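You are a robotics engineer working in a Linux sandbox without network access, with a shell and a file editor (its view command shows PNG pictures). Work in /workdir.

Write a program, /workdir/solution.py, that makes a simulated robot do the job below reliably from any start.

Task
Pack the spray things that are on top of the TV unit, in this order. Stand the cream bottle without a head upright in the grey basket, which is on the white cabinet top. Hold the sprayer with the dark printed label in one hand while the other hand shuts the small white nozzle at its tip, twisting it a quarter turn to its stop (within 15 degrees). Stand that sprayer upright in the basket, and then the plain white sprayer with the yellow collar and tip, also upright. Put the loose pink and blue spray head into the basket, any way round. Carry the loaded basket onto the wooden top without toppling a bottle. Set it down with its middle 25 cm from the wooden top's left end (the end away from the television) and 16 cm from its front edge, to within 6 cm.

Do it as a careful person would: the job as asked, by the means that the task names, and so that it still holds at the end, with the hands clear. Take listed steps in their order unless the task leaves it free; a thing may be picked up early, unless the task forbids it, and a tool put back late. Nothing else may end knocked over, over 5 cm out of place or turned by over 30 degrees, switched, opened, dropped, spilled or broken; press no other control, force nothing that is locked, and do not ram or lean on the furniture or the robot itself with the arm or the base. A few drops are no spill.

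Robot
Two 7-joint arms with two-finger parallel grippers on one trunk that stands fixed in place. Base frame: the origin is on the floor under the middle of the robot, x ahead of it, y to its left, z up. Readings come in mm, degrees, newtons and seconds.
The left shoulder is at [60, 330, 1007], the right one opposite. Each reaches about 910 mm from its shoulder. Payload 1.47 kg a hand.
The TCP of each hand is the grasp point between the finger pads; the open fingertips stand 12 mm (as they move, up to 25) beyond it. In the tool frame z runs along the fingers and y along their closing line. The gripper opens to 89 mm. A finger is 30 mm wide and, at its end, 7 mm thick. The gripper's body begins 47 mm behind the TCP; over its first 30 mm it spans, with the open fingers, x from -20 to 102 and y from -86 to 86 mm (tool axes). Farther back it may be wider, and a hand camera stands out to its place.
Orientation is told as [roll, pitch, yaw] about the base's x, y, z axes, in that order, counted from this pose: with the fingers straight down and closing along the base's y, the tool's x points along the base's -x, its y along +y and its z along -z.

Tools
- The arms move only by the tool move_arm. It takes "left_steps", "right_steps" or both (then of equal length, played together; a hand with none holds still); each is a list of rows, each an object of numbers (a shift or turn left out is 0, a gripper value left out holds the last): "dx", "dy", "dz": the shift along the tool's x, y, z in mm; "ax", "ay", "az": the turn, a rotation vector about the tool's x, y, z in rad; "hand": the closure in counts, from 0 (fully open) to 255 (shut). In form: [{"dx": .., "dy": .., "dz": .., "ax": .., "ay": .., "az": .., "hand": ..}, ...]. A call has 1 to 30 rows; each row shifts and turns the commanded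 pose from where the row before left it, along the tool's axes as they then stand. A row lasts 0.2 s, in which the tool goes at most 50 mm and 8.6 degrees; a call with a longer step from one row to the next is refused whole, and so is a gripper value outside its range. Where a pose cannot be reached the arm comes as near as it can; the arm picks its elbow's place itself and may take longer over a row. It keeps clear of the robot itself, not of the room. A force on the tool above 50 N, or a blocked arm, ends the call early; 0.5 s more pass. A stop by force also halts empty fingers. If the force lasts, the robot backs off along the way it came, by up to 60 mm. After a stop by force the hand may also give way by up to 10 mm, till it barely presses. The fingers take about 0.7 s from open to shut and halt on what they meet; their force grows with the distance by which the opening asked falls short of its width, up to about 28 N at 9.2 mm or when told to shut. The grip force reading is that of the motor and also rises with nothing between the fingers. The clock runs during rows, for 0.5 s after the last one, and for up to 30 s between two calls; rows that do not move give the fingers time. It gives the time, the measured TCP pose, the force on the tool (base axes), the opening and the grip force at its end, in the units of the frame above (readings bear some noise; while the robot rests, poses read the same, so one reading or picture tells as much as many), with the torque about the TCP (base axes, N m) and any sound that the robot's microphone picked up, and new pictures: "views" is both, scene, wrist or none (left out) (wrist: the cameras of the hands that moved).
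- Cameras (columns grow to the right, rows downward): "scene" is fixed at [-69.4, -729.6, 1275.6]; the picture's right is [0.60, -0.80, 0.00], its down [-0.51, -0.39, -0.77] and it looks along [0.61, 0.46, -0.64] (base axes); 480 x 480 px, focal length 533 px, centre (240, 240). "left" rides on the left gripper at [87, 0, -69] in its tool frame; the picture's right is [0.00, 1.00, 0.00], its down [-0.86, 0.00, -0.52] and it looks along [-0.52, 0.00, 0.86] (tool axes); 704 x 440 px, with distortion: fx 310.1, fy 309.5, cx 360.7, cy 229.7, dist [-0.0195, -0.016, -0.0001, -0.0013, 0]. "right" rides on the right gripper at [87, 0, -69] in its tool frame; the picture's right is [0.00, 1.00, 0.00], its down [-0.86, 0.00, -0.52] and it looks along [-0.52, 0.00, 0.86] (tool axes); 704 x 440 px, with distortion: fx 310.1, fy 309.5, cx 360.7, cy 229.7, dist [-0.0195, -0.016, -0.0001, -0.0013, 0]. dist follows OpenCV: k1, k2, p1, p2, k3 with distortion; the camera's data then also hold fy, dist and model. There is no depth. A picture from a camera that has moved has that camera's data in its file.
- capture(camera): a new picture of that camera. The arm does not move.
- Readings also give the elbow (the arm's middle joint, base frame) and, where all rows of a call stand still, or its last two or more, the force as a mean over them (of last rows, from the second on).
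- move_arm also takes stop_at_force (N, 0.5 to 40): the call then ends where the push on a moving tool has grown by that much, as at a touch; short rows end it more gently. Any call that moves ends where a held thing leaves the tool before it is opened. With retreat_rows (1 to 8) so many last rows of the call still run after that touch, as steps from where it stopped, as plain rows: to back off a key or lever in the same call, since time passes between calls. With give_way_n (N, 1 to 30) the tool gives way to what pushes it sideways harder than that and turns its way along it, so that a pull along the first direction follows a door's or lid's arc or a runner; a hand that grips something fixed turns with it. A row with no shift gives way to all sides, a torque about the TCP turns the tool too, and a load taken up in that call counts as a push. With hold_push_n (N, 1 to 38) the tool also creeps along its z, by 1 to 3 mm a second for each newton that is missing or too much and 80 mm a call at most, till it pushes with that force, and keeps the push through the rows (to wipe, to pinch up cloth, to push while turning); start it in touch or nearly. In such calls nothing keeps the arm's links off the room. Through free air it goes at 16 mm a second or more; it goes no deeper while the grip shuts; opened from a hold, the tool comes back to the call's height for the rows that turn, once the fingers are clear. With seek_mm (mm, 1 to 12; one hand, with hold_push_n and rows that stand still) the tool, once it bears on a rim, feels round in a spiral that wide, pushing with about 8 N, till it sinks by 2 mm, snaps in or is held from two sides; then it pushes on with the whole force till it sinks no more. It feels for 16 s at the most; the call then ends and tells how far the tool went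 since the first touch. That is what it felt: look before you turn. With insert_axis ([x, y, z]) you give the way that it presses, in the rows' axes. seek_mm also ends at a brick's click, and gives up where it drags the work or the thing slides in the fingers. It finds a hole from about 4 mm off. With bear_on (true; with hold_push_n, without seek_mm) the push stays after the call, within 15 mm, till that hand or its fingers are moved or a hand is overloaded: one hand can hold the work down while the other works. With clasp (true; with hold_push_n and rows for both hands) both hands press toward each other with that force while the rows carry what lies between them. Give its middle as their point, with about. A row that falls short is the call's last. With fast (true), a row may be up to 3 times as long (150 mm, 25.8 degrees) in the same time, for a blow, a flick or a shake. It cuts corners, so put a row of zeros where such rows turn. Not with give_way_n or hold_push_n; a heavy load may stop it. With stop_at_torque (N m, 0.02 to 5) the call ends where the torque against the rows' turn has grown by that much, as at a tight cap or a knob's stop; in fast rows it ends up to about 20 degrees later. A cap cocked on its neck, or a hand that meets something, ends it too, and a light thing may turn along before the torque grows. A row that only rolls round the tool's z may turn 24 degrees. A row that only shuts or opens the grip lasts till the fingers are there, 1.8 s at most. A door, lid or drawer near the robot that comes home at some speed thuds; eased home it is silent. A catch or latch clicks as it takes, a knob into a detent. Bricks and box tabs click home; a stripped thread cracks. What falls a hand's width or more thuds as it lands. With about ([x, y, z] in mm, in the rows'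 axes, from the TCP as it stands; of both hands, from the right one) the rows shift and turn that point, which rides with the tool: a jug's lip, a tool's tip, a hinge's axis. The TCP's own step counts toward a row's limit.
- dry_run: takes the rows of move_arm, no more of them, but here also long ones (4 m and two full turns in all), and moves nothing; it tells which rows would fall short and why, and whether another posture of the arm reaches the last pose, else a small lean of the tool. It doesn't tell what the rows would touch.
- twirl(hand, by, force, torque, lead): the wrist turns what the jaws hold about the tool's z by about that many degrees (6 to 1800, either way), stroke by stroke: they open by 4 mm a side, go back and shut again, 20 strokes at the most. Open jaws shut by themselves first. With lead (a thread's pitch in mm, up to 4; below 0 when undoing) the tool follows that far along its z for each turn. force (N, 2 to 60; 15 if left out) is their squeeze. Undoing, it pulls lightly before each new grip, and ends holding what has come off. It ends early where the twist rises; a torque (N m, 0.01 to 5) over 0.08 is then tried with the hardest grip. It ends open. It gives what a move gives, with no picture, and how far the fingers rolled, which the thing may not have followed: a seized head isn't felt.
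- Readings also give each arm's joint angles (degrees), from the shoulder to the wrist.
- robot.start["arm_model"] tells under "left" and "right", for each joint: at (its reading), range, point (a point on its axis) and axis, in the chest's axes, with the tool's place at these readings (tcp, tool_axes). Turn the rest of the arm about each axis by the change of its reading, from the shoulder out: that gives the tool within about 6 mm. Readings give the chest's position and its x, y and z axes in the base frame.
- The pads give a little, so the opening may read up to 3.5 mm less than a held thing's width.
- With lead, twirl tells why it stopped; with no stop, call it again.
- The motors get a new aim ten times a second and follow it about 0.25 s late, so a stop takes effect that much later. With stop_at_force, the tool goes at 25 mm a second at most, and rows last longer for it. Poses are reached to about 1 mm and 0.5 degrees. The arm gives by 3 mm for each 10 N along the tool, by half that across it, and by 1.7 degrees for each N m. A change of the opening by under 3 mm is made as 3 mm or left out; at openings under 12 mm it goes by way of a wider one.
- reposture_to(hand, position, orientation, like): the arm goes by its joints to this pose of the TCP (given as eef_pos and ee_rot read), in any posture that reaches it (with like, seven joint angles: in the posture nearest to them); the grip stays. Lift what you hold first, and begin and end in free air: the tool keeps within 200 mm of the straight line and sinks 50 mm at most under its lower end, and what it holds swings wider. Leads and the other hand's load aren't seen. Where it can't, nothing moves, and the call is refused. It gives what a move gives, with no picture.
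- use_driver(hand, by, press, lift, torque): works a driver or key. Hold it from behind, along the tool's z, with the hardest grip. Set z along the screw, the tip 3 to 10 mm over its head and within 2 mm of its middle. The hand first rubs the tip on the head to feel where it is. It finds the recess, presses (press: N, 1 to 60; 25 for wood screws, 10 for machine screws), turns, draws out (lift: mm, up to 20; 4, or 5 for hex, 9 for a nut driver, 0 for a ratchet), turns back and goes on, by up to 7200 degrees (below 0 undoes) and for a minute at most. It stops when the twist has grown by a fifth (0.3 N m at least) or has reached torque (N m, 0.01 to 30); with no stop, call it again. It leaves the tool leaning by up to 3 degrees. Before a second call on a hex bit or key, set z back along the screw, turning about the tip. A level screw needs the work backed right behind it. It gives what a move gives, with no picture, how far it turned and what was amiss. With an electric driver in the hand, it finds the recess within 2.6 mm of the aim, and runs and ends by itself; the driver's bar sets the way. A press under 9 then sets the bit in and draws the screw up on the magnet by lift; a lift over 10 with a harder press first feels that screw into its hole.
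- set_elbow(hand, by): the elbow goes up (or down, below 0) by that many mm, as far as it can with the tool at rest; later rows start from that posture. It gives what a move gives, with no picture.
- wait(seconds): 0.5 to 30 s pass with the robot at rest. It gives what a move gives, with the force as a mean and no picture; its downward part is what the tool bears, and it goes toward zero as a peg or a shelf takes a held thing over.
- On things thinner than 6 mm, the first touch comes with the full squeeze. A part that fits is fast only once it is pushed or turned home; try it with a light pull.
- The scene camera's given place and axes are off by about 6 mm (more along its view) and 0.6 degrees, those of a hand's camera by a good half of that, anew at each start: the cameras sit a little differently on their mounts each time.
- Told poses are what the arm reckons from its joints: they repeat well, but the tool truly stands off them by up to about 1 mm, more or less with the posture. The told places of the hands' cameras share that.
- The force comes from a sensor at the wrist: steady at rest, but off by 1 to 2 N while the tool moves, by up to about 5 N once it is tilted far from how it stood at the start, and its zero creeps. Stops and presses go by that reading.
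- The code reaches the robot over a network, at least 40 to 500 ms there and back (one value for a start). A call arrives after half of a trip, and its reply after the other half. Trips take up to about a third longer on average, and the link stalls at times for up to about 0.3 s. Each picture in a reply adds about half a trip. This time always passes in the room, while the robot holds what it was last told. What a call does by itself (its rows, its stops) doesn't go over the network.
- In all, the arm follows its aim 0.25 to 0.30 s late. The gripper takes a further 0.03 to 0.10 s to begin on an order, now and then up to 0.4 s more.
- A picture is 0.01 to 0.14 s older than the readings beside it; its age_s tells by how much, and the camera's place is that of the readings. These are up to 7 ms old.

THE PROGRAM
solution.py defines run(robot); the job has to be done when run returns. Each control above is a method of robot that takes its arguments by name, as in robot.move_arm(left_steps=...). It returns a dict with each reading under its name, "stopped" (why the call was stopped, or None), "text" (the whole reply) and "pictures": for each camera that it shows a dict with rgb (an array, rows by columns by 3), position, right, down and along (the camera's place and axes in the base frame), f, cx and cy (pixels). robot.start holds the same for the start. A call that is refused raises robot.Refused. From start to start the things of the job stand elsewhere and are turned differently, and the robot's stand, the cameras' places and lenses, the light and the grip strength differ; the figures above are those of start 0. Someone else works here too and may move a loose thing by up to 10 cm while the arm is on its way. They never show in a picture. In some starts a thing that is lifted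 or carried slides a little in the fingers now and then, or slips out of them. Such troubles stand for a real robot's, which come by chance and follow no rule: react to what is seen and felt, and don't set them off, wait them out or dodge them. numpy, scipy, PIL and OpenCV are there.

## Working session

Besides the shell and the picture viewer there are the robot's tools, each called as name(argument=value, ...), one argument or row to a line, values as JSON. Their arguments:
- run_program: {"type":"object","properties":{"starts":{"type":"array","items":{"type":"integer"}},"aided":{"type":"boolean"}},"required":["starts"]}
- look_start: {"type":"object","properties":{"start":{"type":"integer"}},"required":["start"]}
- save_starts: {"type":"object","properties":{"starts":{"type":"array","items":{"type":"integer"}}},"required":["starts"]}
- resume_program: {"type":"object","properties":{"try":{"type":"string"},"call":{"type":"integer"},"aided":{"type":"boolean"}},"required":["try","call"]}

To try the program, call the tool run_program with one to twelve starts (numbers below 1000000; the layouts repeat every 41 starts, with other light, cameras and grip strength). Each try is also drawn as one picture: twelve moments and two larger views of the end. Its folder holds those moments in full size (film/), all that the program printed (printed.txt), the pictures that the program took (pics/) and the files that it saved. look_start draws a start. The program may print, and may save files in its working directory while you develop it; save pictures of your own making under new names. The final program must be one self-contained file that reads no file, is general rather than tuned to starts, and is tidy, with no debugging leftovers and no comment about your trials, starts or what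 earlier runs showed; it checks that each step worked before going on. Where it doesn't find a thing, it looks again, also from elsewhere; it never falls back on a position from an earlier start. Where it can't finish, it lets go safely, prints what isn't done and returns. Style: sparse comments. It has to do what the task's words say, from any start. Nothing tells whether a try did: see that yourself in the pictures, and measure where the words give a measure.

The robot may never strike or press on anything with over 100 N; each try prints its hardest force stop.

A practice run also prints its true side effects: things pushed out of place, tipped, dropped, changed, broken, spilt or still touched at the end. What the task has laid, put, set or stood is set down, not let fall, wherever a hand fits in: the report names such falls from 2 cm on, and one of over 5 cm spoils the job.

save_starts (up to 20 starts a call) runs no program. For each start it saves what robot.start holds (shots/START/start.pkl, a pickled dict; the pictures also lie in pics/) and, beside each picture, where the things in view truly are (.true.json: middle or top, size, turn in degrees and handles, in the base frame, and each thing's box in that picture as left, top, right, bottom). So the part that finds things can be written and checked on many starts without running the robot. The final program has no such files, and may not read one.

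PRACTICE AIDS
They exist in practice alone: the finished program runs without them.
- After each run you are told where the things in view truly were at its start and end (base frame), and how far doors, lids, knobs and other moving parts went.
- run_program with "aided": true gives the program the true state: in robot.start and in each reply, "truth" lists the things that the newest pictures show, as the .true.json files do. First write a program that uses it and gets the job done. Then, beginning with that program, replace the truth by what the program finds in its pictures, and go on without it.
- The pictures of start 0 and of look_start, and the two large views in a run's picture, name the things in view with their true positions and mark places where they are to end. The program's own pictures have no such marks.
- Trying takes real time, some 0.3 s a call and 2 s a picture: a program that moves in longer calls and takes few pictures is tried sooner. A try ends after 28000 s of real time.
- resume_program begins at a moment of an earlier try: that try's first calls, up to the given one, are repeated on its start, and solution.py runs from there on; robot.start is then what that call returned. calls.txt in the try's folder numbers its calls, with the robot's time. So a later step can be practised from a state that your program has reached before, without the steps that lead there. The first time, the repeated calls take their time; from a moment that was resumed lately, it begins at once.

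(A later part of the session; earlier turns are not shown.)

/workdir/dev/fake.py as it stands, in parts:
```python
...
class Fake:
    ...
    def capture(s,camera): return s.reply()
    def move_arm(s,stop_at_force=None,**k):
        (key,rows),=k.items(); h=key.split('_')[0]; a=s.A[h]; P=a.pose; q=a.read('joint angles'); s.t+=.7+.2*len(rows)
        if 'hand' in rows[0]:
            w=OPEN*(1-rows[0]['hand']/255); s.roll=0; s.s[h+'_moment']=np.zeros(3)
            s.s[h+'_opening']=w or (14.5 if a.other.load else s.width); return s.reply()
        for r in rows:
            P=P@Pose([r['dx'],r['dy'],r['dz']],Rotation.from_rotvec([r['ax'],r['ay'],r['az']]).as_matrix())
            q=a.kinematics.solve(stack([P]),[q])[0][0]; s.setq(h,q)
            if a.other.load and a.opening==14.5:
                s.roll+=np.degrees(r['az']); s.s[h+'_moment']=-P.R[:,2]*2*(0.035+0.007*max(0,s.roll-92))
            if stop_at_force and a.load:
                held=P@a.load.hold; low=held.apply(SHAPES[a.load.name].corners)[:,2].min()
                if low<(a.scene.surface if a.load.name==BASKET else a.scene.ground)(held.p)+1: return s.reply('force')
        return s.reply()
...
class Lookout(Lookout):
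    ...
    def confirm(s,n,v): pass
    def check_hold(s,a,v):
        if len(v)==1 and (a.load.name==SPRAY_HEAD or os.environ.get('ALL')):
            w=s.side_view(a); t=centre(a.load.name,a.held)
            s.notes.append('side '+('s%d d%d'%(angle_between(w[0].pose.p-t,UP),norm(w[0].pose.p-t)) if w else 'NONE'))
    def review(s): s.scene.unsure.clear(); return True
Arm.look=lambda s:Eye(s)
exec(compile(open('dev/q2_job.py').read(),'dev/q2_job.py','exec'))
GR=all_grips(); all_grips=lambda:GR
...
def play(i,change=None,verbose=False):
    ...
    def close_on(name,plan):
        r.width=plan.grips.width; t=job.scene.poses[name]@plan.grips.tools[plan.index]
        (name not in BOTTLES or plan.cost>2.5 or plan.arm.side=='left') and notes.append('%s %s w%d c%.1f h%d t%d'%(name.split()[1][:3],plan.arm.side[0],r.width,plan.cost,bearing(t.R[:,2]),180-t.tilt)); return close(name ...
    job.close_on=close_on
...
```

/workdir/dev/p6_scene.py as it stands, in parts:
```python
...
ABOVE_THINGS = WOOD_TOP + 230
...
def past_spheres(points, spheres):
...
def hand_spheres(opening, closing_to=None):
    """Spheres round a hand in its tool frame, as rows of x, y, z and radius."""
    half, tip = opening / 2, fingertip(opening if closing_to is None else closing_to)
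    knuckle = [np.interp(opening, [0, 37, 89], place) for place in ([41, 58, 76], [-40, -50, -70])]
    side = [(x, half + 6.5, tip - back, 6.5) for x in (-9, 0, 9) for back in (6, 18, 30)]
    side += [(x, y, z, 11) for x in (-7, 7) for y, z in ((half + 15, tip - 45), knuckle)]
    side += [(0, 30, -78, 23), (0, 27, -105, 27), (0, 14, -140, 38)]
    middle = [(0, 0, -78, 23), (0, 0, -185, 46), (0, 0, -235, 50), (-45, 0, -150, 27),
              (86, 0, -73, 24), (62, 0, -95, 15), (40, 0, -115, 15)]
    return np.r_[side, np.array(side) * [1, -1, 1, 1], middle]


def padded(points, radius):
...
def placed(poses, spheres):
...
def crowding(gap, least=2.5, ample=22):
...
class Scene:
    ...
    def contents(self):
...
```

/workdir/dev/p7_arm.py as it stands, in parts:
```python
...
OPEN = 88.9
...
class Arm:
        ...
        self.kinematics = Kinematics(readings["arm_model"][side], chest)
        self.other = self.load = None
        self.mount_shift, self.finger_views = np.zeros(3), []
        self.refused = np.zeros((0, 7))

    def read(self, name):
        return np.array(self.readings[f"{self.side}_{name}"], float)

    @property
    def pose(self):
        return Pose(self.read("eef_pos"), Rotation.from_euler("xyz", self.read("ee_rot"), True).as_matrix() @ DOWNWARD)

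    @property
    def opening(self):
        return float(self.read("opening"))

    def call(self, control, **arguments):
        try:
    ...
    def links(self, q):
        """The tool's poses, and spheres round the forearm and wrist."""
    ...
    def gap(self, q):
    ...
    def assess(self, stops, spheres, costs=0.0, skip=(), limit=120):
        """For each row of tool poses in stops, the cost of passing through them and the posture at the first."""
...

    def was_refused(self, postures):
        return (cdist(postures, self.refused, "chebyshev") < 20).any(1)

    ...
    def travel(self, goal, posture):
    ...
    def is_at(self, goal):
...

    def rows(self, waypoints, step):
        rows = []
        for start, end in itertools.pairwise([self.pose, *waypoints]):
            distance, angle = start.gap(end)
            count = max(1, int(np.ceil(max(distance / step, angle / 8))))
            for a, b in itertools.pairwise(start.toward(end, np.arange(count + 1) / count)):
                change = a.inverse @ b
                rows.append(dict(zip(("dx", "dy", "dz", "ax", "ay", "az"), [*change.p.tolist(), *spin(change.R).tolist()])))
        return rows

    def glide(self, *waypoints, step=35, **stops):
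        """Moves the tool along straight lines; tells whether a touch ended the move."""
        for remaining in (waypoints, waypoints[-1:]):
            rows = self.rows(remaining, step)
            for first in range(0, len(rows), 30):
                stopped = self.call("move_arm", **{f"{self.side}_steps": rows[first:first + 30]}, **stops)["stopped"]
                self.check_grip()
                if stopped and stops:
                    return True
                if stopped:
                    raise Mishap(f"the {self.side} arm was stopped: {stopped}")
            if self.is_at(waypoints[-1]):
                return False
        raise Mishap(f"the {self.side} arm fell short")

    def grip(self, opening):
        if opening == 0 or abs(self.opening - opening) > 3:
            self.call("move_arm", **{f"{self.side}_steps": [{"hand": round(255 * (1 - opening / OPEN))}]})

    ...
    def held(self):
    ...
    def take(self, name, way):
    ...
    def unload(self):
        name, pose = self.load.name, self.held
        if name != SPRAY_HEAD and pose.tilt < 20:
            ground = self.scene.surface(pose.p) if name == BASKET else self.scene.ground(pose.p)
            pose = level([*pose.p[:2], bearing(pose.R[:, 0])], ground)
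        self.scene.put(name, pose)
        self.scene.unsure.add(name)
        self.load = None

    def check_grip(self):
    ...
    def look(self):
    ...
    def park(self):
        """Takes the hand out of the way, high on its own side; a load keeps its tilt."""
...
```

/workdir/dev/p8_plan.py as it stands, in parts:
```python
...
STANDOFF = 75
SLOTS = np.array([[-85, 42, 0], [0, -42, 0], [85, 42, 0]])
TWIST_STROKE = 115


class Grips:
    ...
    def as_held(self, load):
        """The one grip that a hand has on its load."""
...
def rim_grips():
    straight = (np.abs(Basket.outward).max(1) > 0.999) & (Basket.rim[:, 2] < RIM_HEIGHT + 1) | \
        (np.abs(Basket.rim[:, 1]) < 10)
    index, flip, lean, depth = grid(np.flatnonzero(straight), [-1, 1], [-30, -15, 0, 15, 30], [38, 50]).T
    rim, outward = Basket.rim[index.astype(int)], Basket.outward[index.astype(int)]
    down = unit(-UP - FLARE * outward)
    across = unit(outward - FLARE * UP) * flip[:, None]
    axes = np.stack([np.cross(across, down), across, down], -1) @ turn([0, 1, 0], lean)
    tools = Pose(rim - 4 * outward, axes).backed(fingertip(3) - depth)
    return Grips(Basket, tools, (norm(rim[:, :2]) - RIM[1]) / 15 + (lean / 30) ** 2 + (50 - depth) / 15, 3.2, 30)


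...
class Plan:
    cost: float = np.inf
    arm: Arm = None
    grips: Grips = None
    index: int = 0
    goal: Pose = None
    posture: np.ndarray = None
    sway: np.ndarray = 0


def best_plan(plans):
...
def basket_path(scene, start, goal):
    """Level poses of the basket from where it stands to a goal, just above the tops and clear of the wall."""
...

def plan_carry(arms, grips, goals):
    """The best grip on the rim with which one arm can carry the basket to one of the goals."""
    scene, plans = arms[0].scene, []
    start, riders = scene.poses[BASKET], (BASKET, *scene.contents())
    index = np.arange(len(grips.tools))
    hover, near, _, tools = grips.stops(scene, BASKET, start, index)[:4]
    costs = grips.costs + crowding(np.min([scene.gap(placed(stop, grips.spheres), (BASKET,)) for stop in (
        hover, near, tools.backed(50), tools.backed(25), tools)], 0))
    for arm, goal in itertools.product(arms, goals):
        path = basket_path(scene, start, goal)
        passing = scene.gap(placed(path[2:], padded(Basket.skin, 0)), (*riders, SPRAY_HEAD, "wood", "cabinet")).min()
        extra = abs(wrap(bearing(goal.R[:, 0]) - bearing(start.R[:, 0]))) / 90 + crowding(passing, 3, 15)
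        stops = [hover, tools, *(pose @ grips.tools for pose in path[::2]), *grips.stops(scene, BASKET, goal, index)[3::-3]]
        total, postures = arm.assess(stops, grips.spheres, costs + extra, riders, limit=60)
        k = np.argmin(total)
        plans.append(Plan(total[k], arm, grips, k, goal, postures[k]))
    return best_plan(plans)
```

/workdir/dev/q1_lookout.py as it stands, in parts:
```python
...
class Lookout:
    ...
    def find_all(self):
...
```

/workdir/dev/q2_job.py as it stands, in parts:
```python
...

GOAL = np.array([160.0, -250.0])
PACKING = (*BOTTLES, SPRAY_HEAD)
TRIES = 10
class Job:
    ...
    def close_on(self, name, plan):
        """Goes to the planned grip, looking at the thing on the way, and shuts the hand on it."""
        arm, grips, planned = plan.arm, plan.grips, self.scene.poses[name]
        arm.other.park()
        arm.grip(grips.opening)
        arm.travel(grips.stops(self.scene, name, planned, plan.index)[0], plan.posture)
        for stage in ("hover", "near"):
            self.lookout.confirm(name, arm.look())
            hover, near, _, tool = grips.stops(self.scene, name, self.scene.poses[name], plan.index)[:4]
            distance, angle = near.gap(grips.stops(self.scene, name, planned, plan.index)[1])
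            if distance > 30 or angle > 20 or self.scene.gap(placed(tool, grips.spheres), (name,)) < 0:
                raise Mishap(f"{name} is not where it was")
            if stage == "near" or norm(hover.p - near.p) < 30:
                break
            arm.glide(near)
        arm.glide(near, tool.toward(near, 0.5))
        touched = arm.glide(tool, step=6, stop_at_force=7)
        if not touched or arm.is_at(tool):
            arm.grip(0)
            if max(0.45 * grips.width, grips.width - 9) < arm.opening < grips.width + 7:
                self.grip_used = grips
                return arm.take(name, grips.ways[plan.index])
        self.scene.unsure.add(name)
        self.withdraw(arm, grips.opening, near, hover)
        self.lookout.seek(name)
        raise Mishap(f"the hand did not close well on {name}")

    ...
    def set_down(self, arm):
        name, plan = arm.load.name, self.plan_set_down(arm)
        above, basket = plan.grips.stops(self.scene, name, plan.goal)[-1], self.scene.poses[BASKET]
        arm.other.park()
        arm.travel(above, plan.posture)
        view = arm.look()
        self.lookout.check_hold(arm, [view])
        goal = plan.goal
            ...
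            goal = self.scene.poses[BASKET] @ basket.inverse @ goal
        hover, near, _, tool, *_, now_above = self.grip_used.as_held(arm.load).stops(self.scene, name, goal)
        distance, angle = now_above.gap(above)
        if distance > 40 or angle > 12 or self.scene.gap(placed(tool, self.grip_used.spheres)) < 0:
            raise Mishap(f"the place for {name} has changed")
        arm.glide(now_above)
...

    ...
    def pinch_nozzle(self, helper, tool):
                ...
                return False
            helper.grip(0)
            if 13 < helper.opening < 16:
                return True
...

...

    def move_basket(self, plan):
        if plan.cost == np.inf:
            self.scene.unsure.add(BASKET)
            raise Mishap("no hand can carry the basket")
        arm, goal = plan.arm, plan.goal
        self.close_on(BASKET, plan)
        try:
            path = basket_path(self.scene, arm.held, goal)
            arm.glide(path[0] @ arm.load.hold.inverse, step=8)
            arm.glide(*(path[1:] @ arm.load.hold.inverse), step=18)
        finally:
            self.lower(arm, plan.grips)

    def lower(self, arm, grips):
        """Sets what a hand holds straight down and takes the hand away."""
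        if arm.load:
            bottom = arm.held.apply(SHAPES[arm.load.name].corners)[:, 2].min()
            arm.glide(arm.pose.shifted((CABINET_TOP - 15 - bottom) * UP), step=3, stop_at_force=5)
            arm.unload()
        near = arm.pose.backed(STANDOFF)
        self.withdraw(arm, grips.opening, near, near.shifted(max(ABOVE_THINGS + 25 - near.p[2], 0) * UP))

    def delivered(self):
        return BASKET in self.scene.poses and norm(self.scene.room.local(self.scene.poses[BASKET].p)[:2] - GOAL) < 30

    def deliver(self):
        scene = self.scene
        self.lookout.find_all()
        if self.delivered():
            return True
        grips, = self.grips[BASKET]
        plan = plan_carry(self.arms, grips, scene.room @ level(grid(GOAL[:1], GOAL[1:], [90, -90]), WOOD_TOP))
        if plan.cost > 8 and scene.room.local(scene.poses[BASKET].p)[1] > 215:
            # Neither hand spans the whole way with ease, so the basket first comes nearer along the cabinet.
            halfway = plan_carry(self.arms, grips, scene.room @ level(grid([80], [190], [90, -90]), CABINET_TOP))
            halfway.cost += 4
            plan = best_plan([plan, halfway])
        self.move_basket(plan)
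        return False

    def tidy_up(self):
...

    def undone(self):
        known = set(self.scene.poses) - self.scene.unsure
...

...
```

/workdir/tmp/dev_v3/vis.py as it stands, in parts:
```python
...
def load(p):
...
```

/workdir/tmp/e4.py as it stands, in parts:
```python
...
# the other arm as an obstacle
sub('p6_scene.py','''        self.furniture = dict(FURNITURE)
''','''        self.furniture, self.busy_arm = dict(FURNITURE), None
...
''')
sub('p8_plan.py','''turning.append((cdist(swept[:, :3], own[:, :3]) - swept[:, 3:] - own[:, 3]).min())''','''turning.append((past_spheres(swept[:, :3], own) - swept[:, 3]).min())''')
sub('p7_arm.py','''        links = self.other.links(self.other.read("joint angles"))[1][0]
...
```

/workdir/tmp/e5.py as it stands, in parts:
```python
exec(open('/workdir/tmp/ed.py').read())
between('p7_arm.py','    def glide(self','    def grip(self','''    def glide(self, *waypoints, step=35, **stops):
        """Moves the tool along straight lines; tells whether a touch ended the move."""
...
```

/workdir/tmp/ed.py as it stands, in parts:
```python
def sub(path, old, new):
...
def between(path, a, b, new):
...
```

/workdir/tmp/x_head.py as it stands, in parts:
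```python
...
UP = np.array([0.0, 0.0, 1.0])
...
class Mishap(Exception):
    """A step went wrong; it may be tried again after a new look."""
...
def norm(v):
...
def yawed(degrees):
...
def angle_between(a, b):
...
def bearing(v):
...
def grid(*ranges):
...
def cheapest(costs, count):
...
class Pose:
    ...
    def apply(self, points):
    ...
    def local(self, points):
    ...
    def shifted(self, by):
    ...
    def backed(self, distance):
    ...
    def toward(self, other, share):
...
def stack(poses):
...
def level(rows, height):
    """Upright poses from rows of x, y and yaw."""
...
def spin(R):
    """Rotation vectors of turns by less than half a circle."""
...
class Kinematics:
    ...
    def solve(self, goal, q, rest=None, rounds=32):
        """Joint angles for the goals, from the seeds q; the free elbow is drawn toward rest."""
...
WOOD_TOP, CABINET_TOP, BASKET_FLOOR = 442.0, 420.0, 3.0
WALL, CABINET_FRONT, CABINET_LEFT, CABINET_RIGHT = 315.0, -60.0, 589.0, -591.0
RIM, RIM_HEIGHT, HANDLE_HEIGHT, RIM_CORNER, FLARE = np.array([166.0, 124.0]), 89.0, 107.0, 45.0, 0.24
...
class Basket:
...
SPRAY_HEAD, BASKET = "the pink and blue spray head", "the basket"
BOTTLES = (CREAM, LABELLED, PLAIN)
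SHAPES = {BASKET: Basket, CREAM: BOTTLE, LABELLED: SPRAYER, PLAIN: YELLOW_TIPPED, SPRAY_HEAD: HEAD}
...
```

```bash
cd /workdir; cat > tmp/e6.py <<'EOF'
exec(open('/workdir/tmp/ed.py').read())
sub('p6_scene.py','(0, 0, -185, 46), (0, 0, -235, 50)','(0, 0, -185, 49), (0, 0, -235, 54)')
between('p7_arm.py','    def rows(self','    @property\n    def held','''    def glide(self, *waypoints, step=35, **stops):
        """Moves the tool along straight lines; tells whether a touch ended the move."""
        for remaining in (waypoints, waypoints[-1:]):
            if glide_together({self: remaining}, step, **stops):
                return True
            if self.is_at(waypoints[-1]):
                return False
        raise Mishap(f"the {self.side} arm fell short")

    def grip(self, opening):
        if abs(self.opening - opening) > 3:
            self.call("move_arm", **{f"{self.side}_steps": [{"hand": round(255 * (1 - opening / OPEN))}]})

    def shut(self, yielding=False):
        rows, options = ([{}] * 8, {"give_way_n": 3}) if yielding else ([], {})
        self.call("move_arm", **{f"{self.side}_steps": [{"hand": 255}, *rows]}, **options)

''')
sub('p7_arm.py','''    def was_refused(self''','''    def can_pass(self, stops, spheres, skip=()):
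        """Whether the hand and the arm keep clear of all things on their way through these tool poses."""
        q = self.read("joint angles")[None]
        for stop in stops:
            q, reached = self.kinematics.solve(stack([stop]), q)
            if not reached[0] or min(self.scene.gap(placed(stop, spheres), skip), *self.scene.gap(self.links(q)[1])) < 0:
                return False
        return True

    def was_refused(self''')
s=open('/workdir/dev/p7_arm.py').read()
s+='''

def glide_together(ways, step, **stops):
    """Moves the tools of one or both arms in step through their waypoints; tells whether a touch ended the move."""
    rows = {f"{arm.side}_steps": [] for arm in ways}
    for legs in zip(*(itertools.pairwise([arm.pose, *waypoints]) for arm, waypoints in ways.items())):
        count = max(1, int(np.ceil(np.max([np.divide(start.gap(end), [step, 8]) for start, end in legs]))))
        for steps, (start, end) in zip(rows.values(), legs):
            poses = start.toward(end, np.arange(count + 1) / count)
            for change in poses[:-1].inverse @ poses[1:]:
                steps.append(dict(zip(("dx", "dy", "dz", "ax", "ay", "az"), np.r_[change.p, spin(change.R)].tolist())))
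    leader = next(iter(ways))
    for first in range(0, len(steps), 30):
        stopped = leader.call("move_arm", **{key: each[first:first + 30] for key, each in rows.items()}, **stops)["stopped"]
        for arm in ways:
            arm.check_grip()
        if stopped and not stops:
            raise Mishap(f"a move was stopped: {stopped}")
        if stopped:
            return True
    return False
'''
open('/workdir/dev/p7_arm.py','w').write(s)
sub('p8_plan.py','''(norm(rim[:, :2]) - RIM[1]) / 15 + (lean / 30) ** 2 + (50 - depth) / 15, 3.2, 30)''','''(lean / 30) ** 2 + (50 - depth) / 15, 3.2, 30)''')
sub('p8_plan.py','''    sway: np.ndarray = 0
''','''    sway: np.ndarray = 0
    partner: "Plan" = None
''')
between('p8_plan.py','def plan_carry(',None,'''def delivery_places(scene):
    """Poses of the basket at its goal, drawn forward as far as each needs to keep off the wall, and their costs."""
    yaws = np.array([0, 75, 90, 105, 180, 255, 270, 285])
    depths = np.minimum(GOAL[0], WALL - 17 - (Basket.rim @ yawed(yaws)[:, 0].T).max(0))
    return scene.room @ level(np.c_[depths, 0 * yaws + GOAL[1], yaws], WOOD_TOP), (GOAL[0] - depths) / 15


def plan_carry(arms, grips, goals, goal_costs=0.0):
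    """The best grips on the rim with which both hands, or if need be one, can carry the basket to one of the goals."""
    scene, plans = arms[0].scene, []
    start, riders = scene.poses[BASKET], (BASKET, *scene.contents())
    index, levers = np.arange(len(grips.tools)), grips.tools.p[:, :2]
    hover, near, _, tools = grips.stops(scene, BASKET, start, index)[:4]
    costs = grips.costs + crowding(np.min([scene.gap(placed(stop, grips.spheres), (BASKET,)) for stop in (
        hover, near, tools.backed(50), tools.backed(25), tools)], 0))
    goal_costs = goal_costs + start.gap(goals)[1] / 60
    for k in cheapest(goal_costs, 4):
        goal, path = goals[k], basket_path(scene, start, goals[k])
        passing = scene.gap(placed(path[2:], padded(Basket.skin, 0)), (*riders, SPRAY_HEAD, "wood", "cabinet")).min()
        extra = goal_costs[k] + crowding(passing, 3, 15)
        stops = [hover, tools, *(pose @ grips.tools for pose in path[::2]), *grips.stops(scene, BASKET, goal, index)[3::-3]]
        options = [arm.assess(stops, grips.spheres, costs + extra / 2, riders, limit=160) for arm in arms]
        for arm, (total, postures) in zip(arms, options):
            alone = total + extra / 2 + norm(levers) / 12 + 4
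            plans.append(Plan(alone.min(), arm, grips, alone.argmin(), goal, postures[alone.argmin()]))
        left, right = grid(*(cheapest(total, 160) for total, _ in options)).astype(int).T
        paired = options[0][0][left] + options[1][0][right] + norm(levers[left] + levers[right]) / 50
        for stop in stops:
            paired[stop.backed(247).p[left, 1] - stop.backed(247).p[right, 1] < 220] = np.inf
        for pair in cheapest(paired, 60):
            hands = placed(grips.tools[[left[pair], right[pair]]], grips.spheres)
            if (past_spheres(hands[0, :, :3], hands[1]) - hands[0, :, 3]).min() > 45:
                first, second = (Plan(paired[pair], arm, grips, i, goal, postures[i])
                                 for arm, i, (_, postures) in zip(arms, (left[pair], right[pair]), options))
                first.partner = second
                plans.append(first)
                break
    return best_plan(plans)
''')
sub('p8_plan.py','TWIST_STROKE = 115\n','TWIST_STROKE = 115\nGOAL = np.array([160.0, -245.0])\n')
sub('q2_job.py','GOAL = np.array([160.0, -250.0])\n','')
between('q2_job.py','        arm.other.park()\n        arm.grip(grips.opening)','        self.scene.unsure.add(name)\n        self.withdraw','''        if not arm.other.load:
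            arm.other.park()
        arm.grip(grips.opening)
        arm.travel(grips.stops(self.scene, name, planned, plan.index)[0], plan.posture)
        for stage in ("hover", "near"):
            self.lookout.confirm(name, arm.look())
            hover, near, halfway, tool, *rising = grips.stops(self.scene, name, self.scene.poses[name], plan.index, plan.sway)
            distance, angle = near.gap(grips.stops(self.scene, name, planned, plan.index)[1])
            way = [near, halfway, tool, *rising * (name != BASKET)]
            if distance > 30 or angle > 20 or not arm.can_pass(way, grips.spheres, (name,)):
                raise Mishap(f"{name} is not where it was")
            if stage == "near" or norm(hover.p - near.p) < 30:
                break
            arm.glide(near)
        arm.glide(near, halfway)
        touched = arm.glide(tool, step=6, stop_at_force=7)
        if not touched or arm.is_at(tool):
            arm.shut(yielding=bool(arm.other.load))
            if max(0.45 * grips.width, grips.width - 9) < arm.opening < grips.width + 7:
                self.grip_used = grips
                return arm.take(name, grips.ways[plan.index])
''')
sub('q2_job.py','''            helper.grip(0)
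''','''            helper.shut()
''')
sub('q2_job.py','''        hover, near, _, tool, *_, now_above = self.grip_used.as_held(arm.load).stops(self.scene, name, goal)
''','''        stops = self.grip_used.as_held(arm.load).stops(self.scene, name, goal)
        hover, near, _, tool, *_, now_above = stops
''')
sub('q2_job.py','''self.scene.gap(placed(tool, self.grip_used.spheres)) < 0:''','''not arm.can_pass(stops[::-1], self.grip_used.spheres):''')
between('q2_job.py','    def move_basket(','    def undone(','''    def move_basket(self, plan):
        if plan.cost == np.inf:
            self.scene.unsure.add(BASKET)
            raise Mishap("no hand can carry the basket")
        carriers = []
        try:
            for part in filter(None, (plan, plan.partner)):
                self.close_on(BASKET, part)
                carriers.append(part.arm)
            start = self.scene.poses[BASKET]
            path = basket_path(self.scene, start, plan.goal)
            for arm in carriers:
                arm.load.hold = arm.pose.inverse @ start
            for poses, step in ((path[:1], 8), (path[1:], 14)):
                glide_together({arm: poses @ arm.load.hold.inverse for arm in carriers}, step)
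        finally:
            self.lower(carriers, plan.grips)

    def lower(self, arms, grips):
        """Sets what these hands hold straight down and takes them away."""
        holders = [arm for arm in arms if arm.load]
        for _ in range(2 * bool(holders)):
            bottom = holders[0].held.apply(SHAPES[holders[0].load.name].corners)[:, 2].min()
            down = (CABINET_TOP - 15 - bottom) * UP
            glide_together({arm: [arm.pose.shifted(down)] for arm in holders}, 3, stop_at_force=5)
        for arm in holders:
            arm.unload()
        for arm in arms:
            arm.grip(grips.opening)
        for arm in arms:
            near = arm.pose.backed(STANDOFF)
            arm.glide(near, near.shifted(max(ABOVE_THINGS + 25 - near.p[2], 0) * UP), step=25)

    def delivered(self):
        return BASKET in self.scene.poses and norm(self.scene.room.local(self.scene.poses[BASKET].p)[:2] - GOAL) < 45

    def deliver(self):
        scene = self.scene
        self.lookout.find_all()
        if self.delivered():
            return True
        grips, = self.grips[BASKET]
        plan = plan_carry(self.arms, grips, *delivery_places(scene))
        if plan.cost > 14 and scene.room.local(scene.poses[BASKET].p)[1] > 215:
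            # The hands do not span the whole way with ease, so the basket first comes nearer along the cabinet.
            halfway = plan_carry(self.arms, grips, scene.room @ level(grid([80], [190], [0, 90, 180, 270]), CABINET_TOP), 6)
            plan = best_plan([plan, halfway])
        self.move_basket(plan)
        return False

    def tidy_up(self):
        for arm in self.arms:
            try:
                if arm.load:
                    self.set_down(arm)
            except Mishap:
                self.lower([arm], self.grip_used)
            arm.park()

''')
# stand-in
sub('fake.py','''    def move_arm(s,stop_at_force=None,**k):
        (key,rows),=k.items(); h''','''    def move_arm(s,stop_at_force=None,give_way_n=None,**k):
        if len(k)>1: return [s.move_arm(stop_at_force,**{key:rows}) for key,rows in k.items()][-1]
        (key,rows),=k.items(); h''')
sub('fake.py','''(14.5 if a.other.load else s.width)''','''(14.5 if a.other.load and a.other.load.name!=BASKET else s.width)''')
sub('fake.py',"""(name not in BOTTLES or plan.cost>2.5 or plan.arm.side=='left') and notes.append('%s %s w%d c%.1f h%d t%d'%(name.split()[1][:3],plan.arm.side[0],r.width,plan.cost,bearing(t.R[:,2]),180-t.tilt))""",
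 """(name==BASKET or plan.cost>4) and notes.append('%s %s c%.1f'%(name.split()[1][:3],plan.arm.side[0],plan.cost)+(' %d,%d>%d'%(*plan.grips.tools.p[plan.index,:2],bearing(plan.goal.R[:,0])) if name==BASKET else ''))""")
sub('fake.py',"""s.notes.append('side '+('s%d d%d'%(angle_between(w[0].pose.p-t,UP),norm(w[0].pose.p-t)) if w else 'NONE'))""","""w or s.notes.append('NO SIDE')""")
EOF
python3 tmp/e6.py && dev/build.sh spy; export OMP_NUM_THREADS=1; (python3 dev/fake.py $(seq 0 2 39) > tmp/f0.txt 2>&1 & python3 dev/fake.py $(seq 1 2 39) > tmp/f1.txt 2>&1; wait); cat tmp/f0.txt tmp/f1.txt | grep -v "in the way" | sed 's/ legs.*cpu/ cpu/' | cut -c1-190
```

```text
0 ok bas l c7.3 -37,116>-72|bas r c7.3 19,-117>-72|bas l c12.9 -52,114>0|bas r c12.9 34,-117>0|bas l c4.9 -76,114>0|bas r c4.9 37,-114>0 cpu 19
2 ok bas r c14.7 7,114>89 cpu 15
4 ok bas l c6.7 159,-75>105|bas r c6.7 -22,114>105 cpu 17
6 ok bas l c6.0 52,-116>180|bas r c6.0 -22,114>180 cpu 18
8 ok bas l c6.0 -49,117>0|bas r c6.0 22,-114>0 cpu 16
10 ok bas l c3.4 156,-71>89|bas r c3.4 -22,114>89|pin l c5.8|bas l c12.1 46,117>75|bas r c12.1 -159,-75>75 cpu 20
12 ok bas l c3.8 -76,114>0|bas r c3.8 22,-114>0 cpu 22
14 ok pin l c5.6|bas l c4.8 76,-114>180|bas r c4.8 22,114>180 cpu 19
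16 ok bas l c9.2 -159,75>-75|bas r c9.2 7,-114>-75 cpu 19
18 ok pin l c4.0|bas l c3.8 76,-114>180|bas r c3.8 -22,114>180 cpu 17
20 ok bas l c8.9 -49,-117>-105|bas r c8.9 159,75>-105 cpu 17
22 ok bas l c4.5 -52,114>0|bas r c4.5 22,-114>0 cpu 17
24 ok bas l c6.5 -16,-114>-105|bas r c6.5 159,75>-105 cpu 16
26 ok bas l c8.7 -110,117>0|bas r c8.7 -1,-114>0 cpu 16
28 ok bas l c1.1 68,-114>149|bas r c1.1 -22,114>149|bas l c9.9 159,-75>105|bas r c9.9 -37,114>105 cpu 21
30 ok bas l c7.6 49,117>75|bas r c7.6 -156,-71>75 cpu 17
32 ok bas l c3.8 156,-71>97|bas r c3.8 -22,114>97|pin r c8.8|bas l c10.4 156,-71>89|bas r c10.4 -22,114>89|bas l c12.3 46,117>75|bas r c12.3 -159,-75>75 cpu 31
34 ok bas l c6.8 -22,-114>-89|bas r c6.8 159,75>-89|pin l c4.6|bas l c8.6 -49,-117>-105|bas r c8.6 159,75>-105 cpu 22
36 ok bas l c6.2 -16,-114>-105|bas r c6.2 159,75>-105 cpu 21
38 ok pin r c4.2|bas l c8.1 -49,-117>-105|bas r c8.1 159,75>-105 cpu 17
1 ok bas l c2.2 -68,-114>-157|bas r c2.2 22,114>-157|bas l c4.6 52,-114>180|bas r c4.6 -22,114>180 cpu 21
3 ok bas l c4.9 61,-114>180|bas r c4.9 -7,114>180 cpu 13
5 ok pin r c4.1|bas r c13.8 -7,-114>-90 cpu 16
7 ok bas l c5.2 -22,-114>-109|bas r c5.2 156,71>-109|pin r c9.5|bas l c8.3 -49,-117>-105|bas r c8.3 156,71>-105 cpu 22
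9 ok bas l c4.1 -76,114>0|bas r c4.1 22,-114>0 cpu 17
11 ok bas l c5.4 -91,114>0|bas r c5.4 7,-114>0 cpu 12
13 ok bas l c1.7 -68,114>-15|bas r c1.7 14,-114>-15|bas l c4.9 -76,114>0|bas r c4.9 14,-114>0 cpu 23
15 ok bas l c6.3 -49,117>0|bas r c6.3 22,-114>0 cpu 23
17 ok bas l c1.9 -68,114>-3|bas r c1.9 22,-114>-3|pin l c4.4|bas l c4.0 -68,114>0|bas r c4.0 22,-114>0 cpu 25
19 ok bas l c3.9 68,-114>180|bas r c3.9 7,114>180 cpu 18
21 ok bas l c6.6 110,-117>180|bas r c6.6 -22,114>180 cpu 23
23 ok pin r c6.8|bas l c5.0 -68,114>0|bas r c5.0 -7,-114>0 cpu 19
25 ok bas l c4.3 -76,114>0|bas r c4.3 7,-114>0 cpu 17
27 ok bas l c6.9 34,117>75|bas r c6.9 -156,-71>75 cpu 16
29 ok bas l c4.5 -106,114>0|bas r c4.5 22,-114>0 cpu 23
31 ok bas l c4.5 -52,114>0|bas r c4.5 14,-114>0 cpu 22
33 ok pin l c6.4|bas l c14.8 -26,117>89|bas r c14.8 -156,-71>89|bas l c10.4 159,-75>105|bas r c10.4 -22,114>105 cpu 23
35 ok bas l c6.5 -159,75>-75|bas r c6.5 22,-114>-75 cpu 21
37 ok bas l c4.9 -76,114>0|bas r c4.9 -1,-114>0 cpu 18
39 ok bas l c6.2 49,-117>180|bas r c6.2 -22,114>180 cpu 18
```

```bash
cd /workdir && ls -la && ls dev runs | head -100 && wc -l dev/*.py solution.py
```

```text
total 148
drwxr-xr-x  8 agent agent   4096 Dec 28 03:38 .
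drwxr-xr-x 22 root  root    4096 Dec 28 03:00 ..
drwxr-xr-x  2 agent agent   4096 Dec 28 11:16 dev
drwxr-xr-x  2 agent agent   4096 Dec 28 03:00 pics
drwxr-xr-x 67 agent agent   4096 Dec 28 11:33 runs
drwxr-xr-x 42 agent agent   4096 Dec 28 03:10 shots
-rw-r--r--  1 agent agent 110315 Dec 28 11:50 solution.py
drwxr-xr-x  3 agent agent   4096 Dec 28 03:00 start0
drwxr-xr-x  6 agent agent   4096 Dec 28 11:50 tmp
dev:
aid.py
all.sh
build.sh
data.py
ds.py
e1.py
e2.py
e3.py
e4.py
e5.py
fake.py
kin.py
lint.py
mont.py
off.py
p1_base.py
p2_kin.py
p3_shapes.py
p4_view.py
p5_find.py
p6_scene.py
p7_arm.py
p8_plan.py
p9_things.py
q1_lookout.py
q2_job.py
qs.py
rec.py
show.sh
spy.py
spy2.py
spy3.py
vis.py
x2.py
x3.py
xlib.py

runs:
003_start0
004_start0
005_start15
006_start1
007_start18
007_start4
008_start18
008_start4
009_start18
010_start18
011_start41
011_start48
011_start51
011_start73
012_start24
012_start29
012_start34
012_start73
013_start2
013_start3
013_start5
013_start6
013_start8
013_start9
014_start10
014_start11
014_start12
014_start3
014_start7
015_start10
015_start11
015_start12
015_start3
015_start7
016_start13
016_start14
016_start16
016_start17
016_start19
016_start20
017_start58
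017_start62
017_start63
017_start64
017_start66
018_start17
018_start22
019_start67
019_start68
019_start69
019_start71
019_start72
019_start76
019_start77
019_start78
020_start103
020_start104
020_start107
020_start108
020_start110
020_start120
    48 dev/aid.py
    37 dev/data.py
    25 dev/ds.py
    16 dev/e1.py
    25 dev/e2.py
    16 dev/e3.py
    51 dev/e4.py
    70 dev/e5.py
    85 dev/fake.py
    32 dev/kin.py
    20 dev/lint.py
    14 dev/mont.py
    20 dev/off.py
   157 dev/p1_base.py
    90 dev/p2_kin.py
   152 dev/p3_shapes.py
   148 dev/p4_view.py
    53 dev/p5_find.py
   137 dev/p6_scene.py
   287 dev/p7_arm.py
   350 dev/p8_plan.py
   237 dev/p9_things.py
   199 dev/q1_lookout.py
   307 dev/q2_job.py
     7 dev/qs.py
    18 dev/rec.py
    76 dev/spy.py
    18 dev/spy2.py
    26 dev/spy3.py
    30 dev/vis.py
    62 dev/x2.py
    25 dev/x3.py
    51 dev/xlib.py
  2211 solution.py
  5100 total
```

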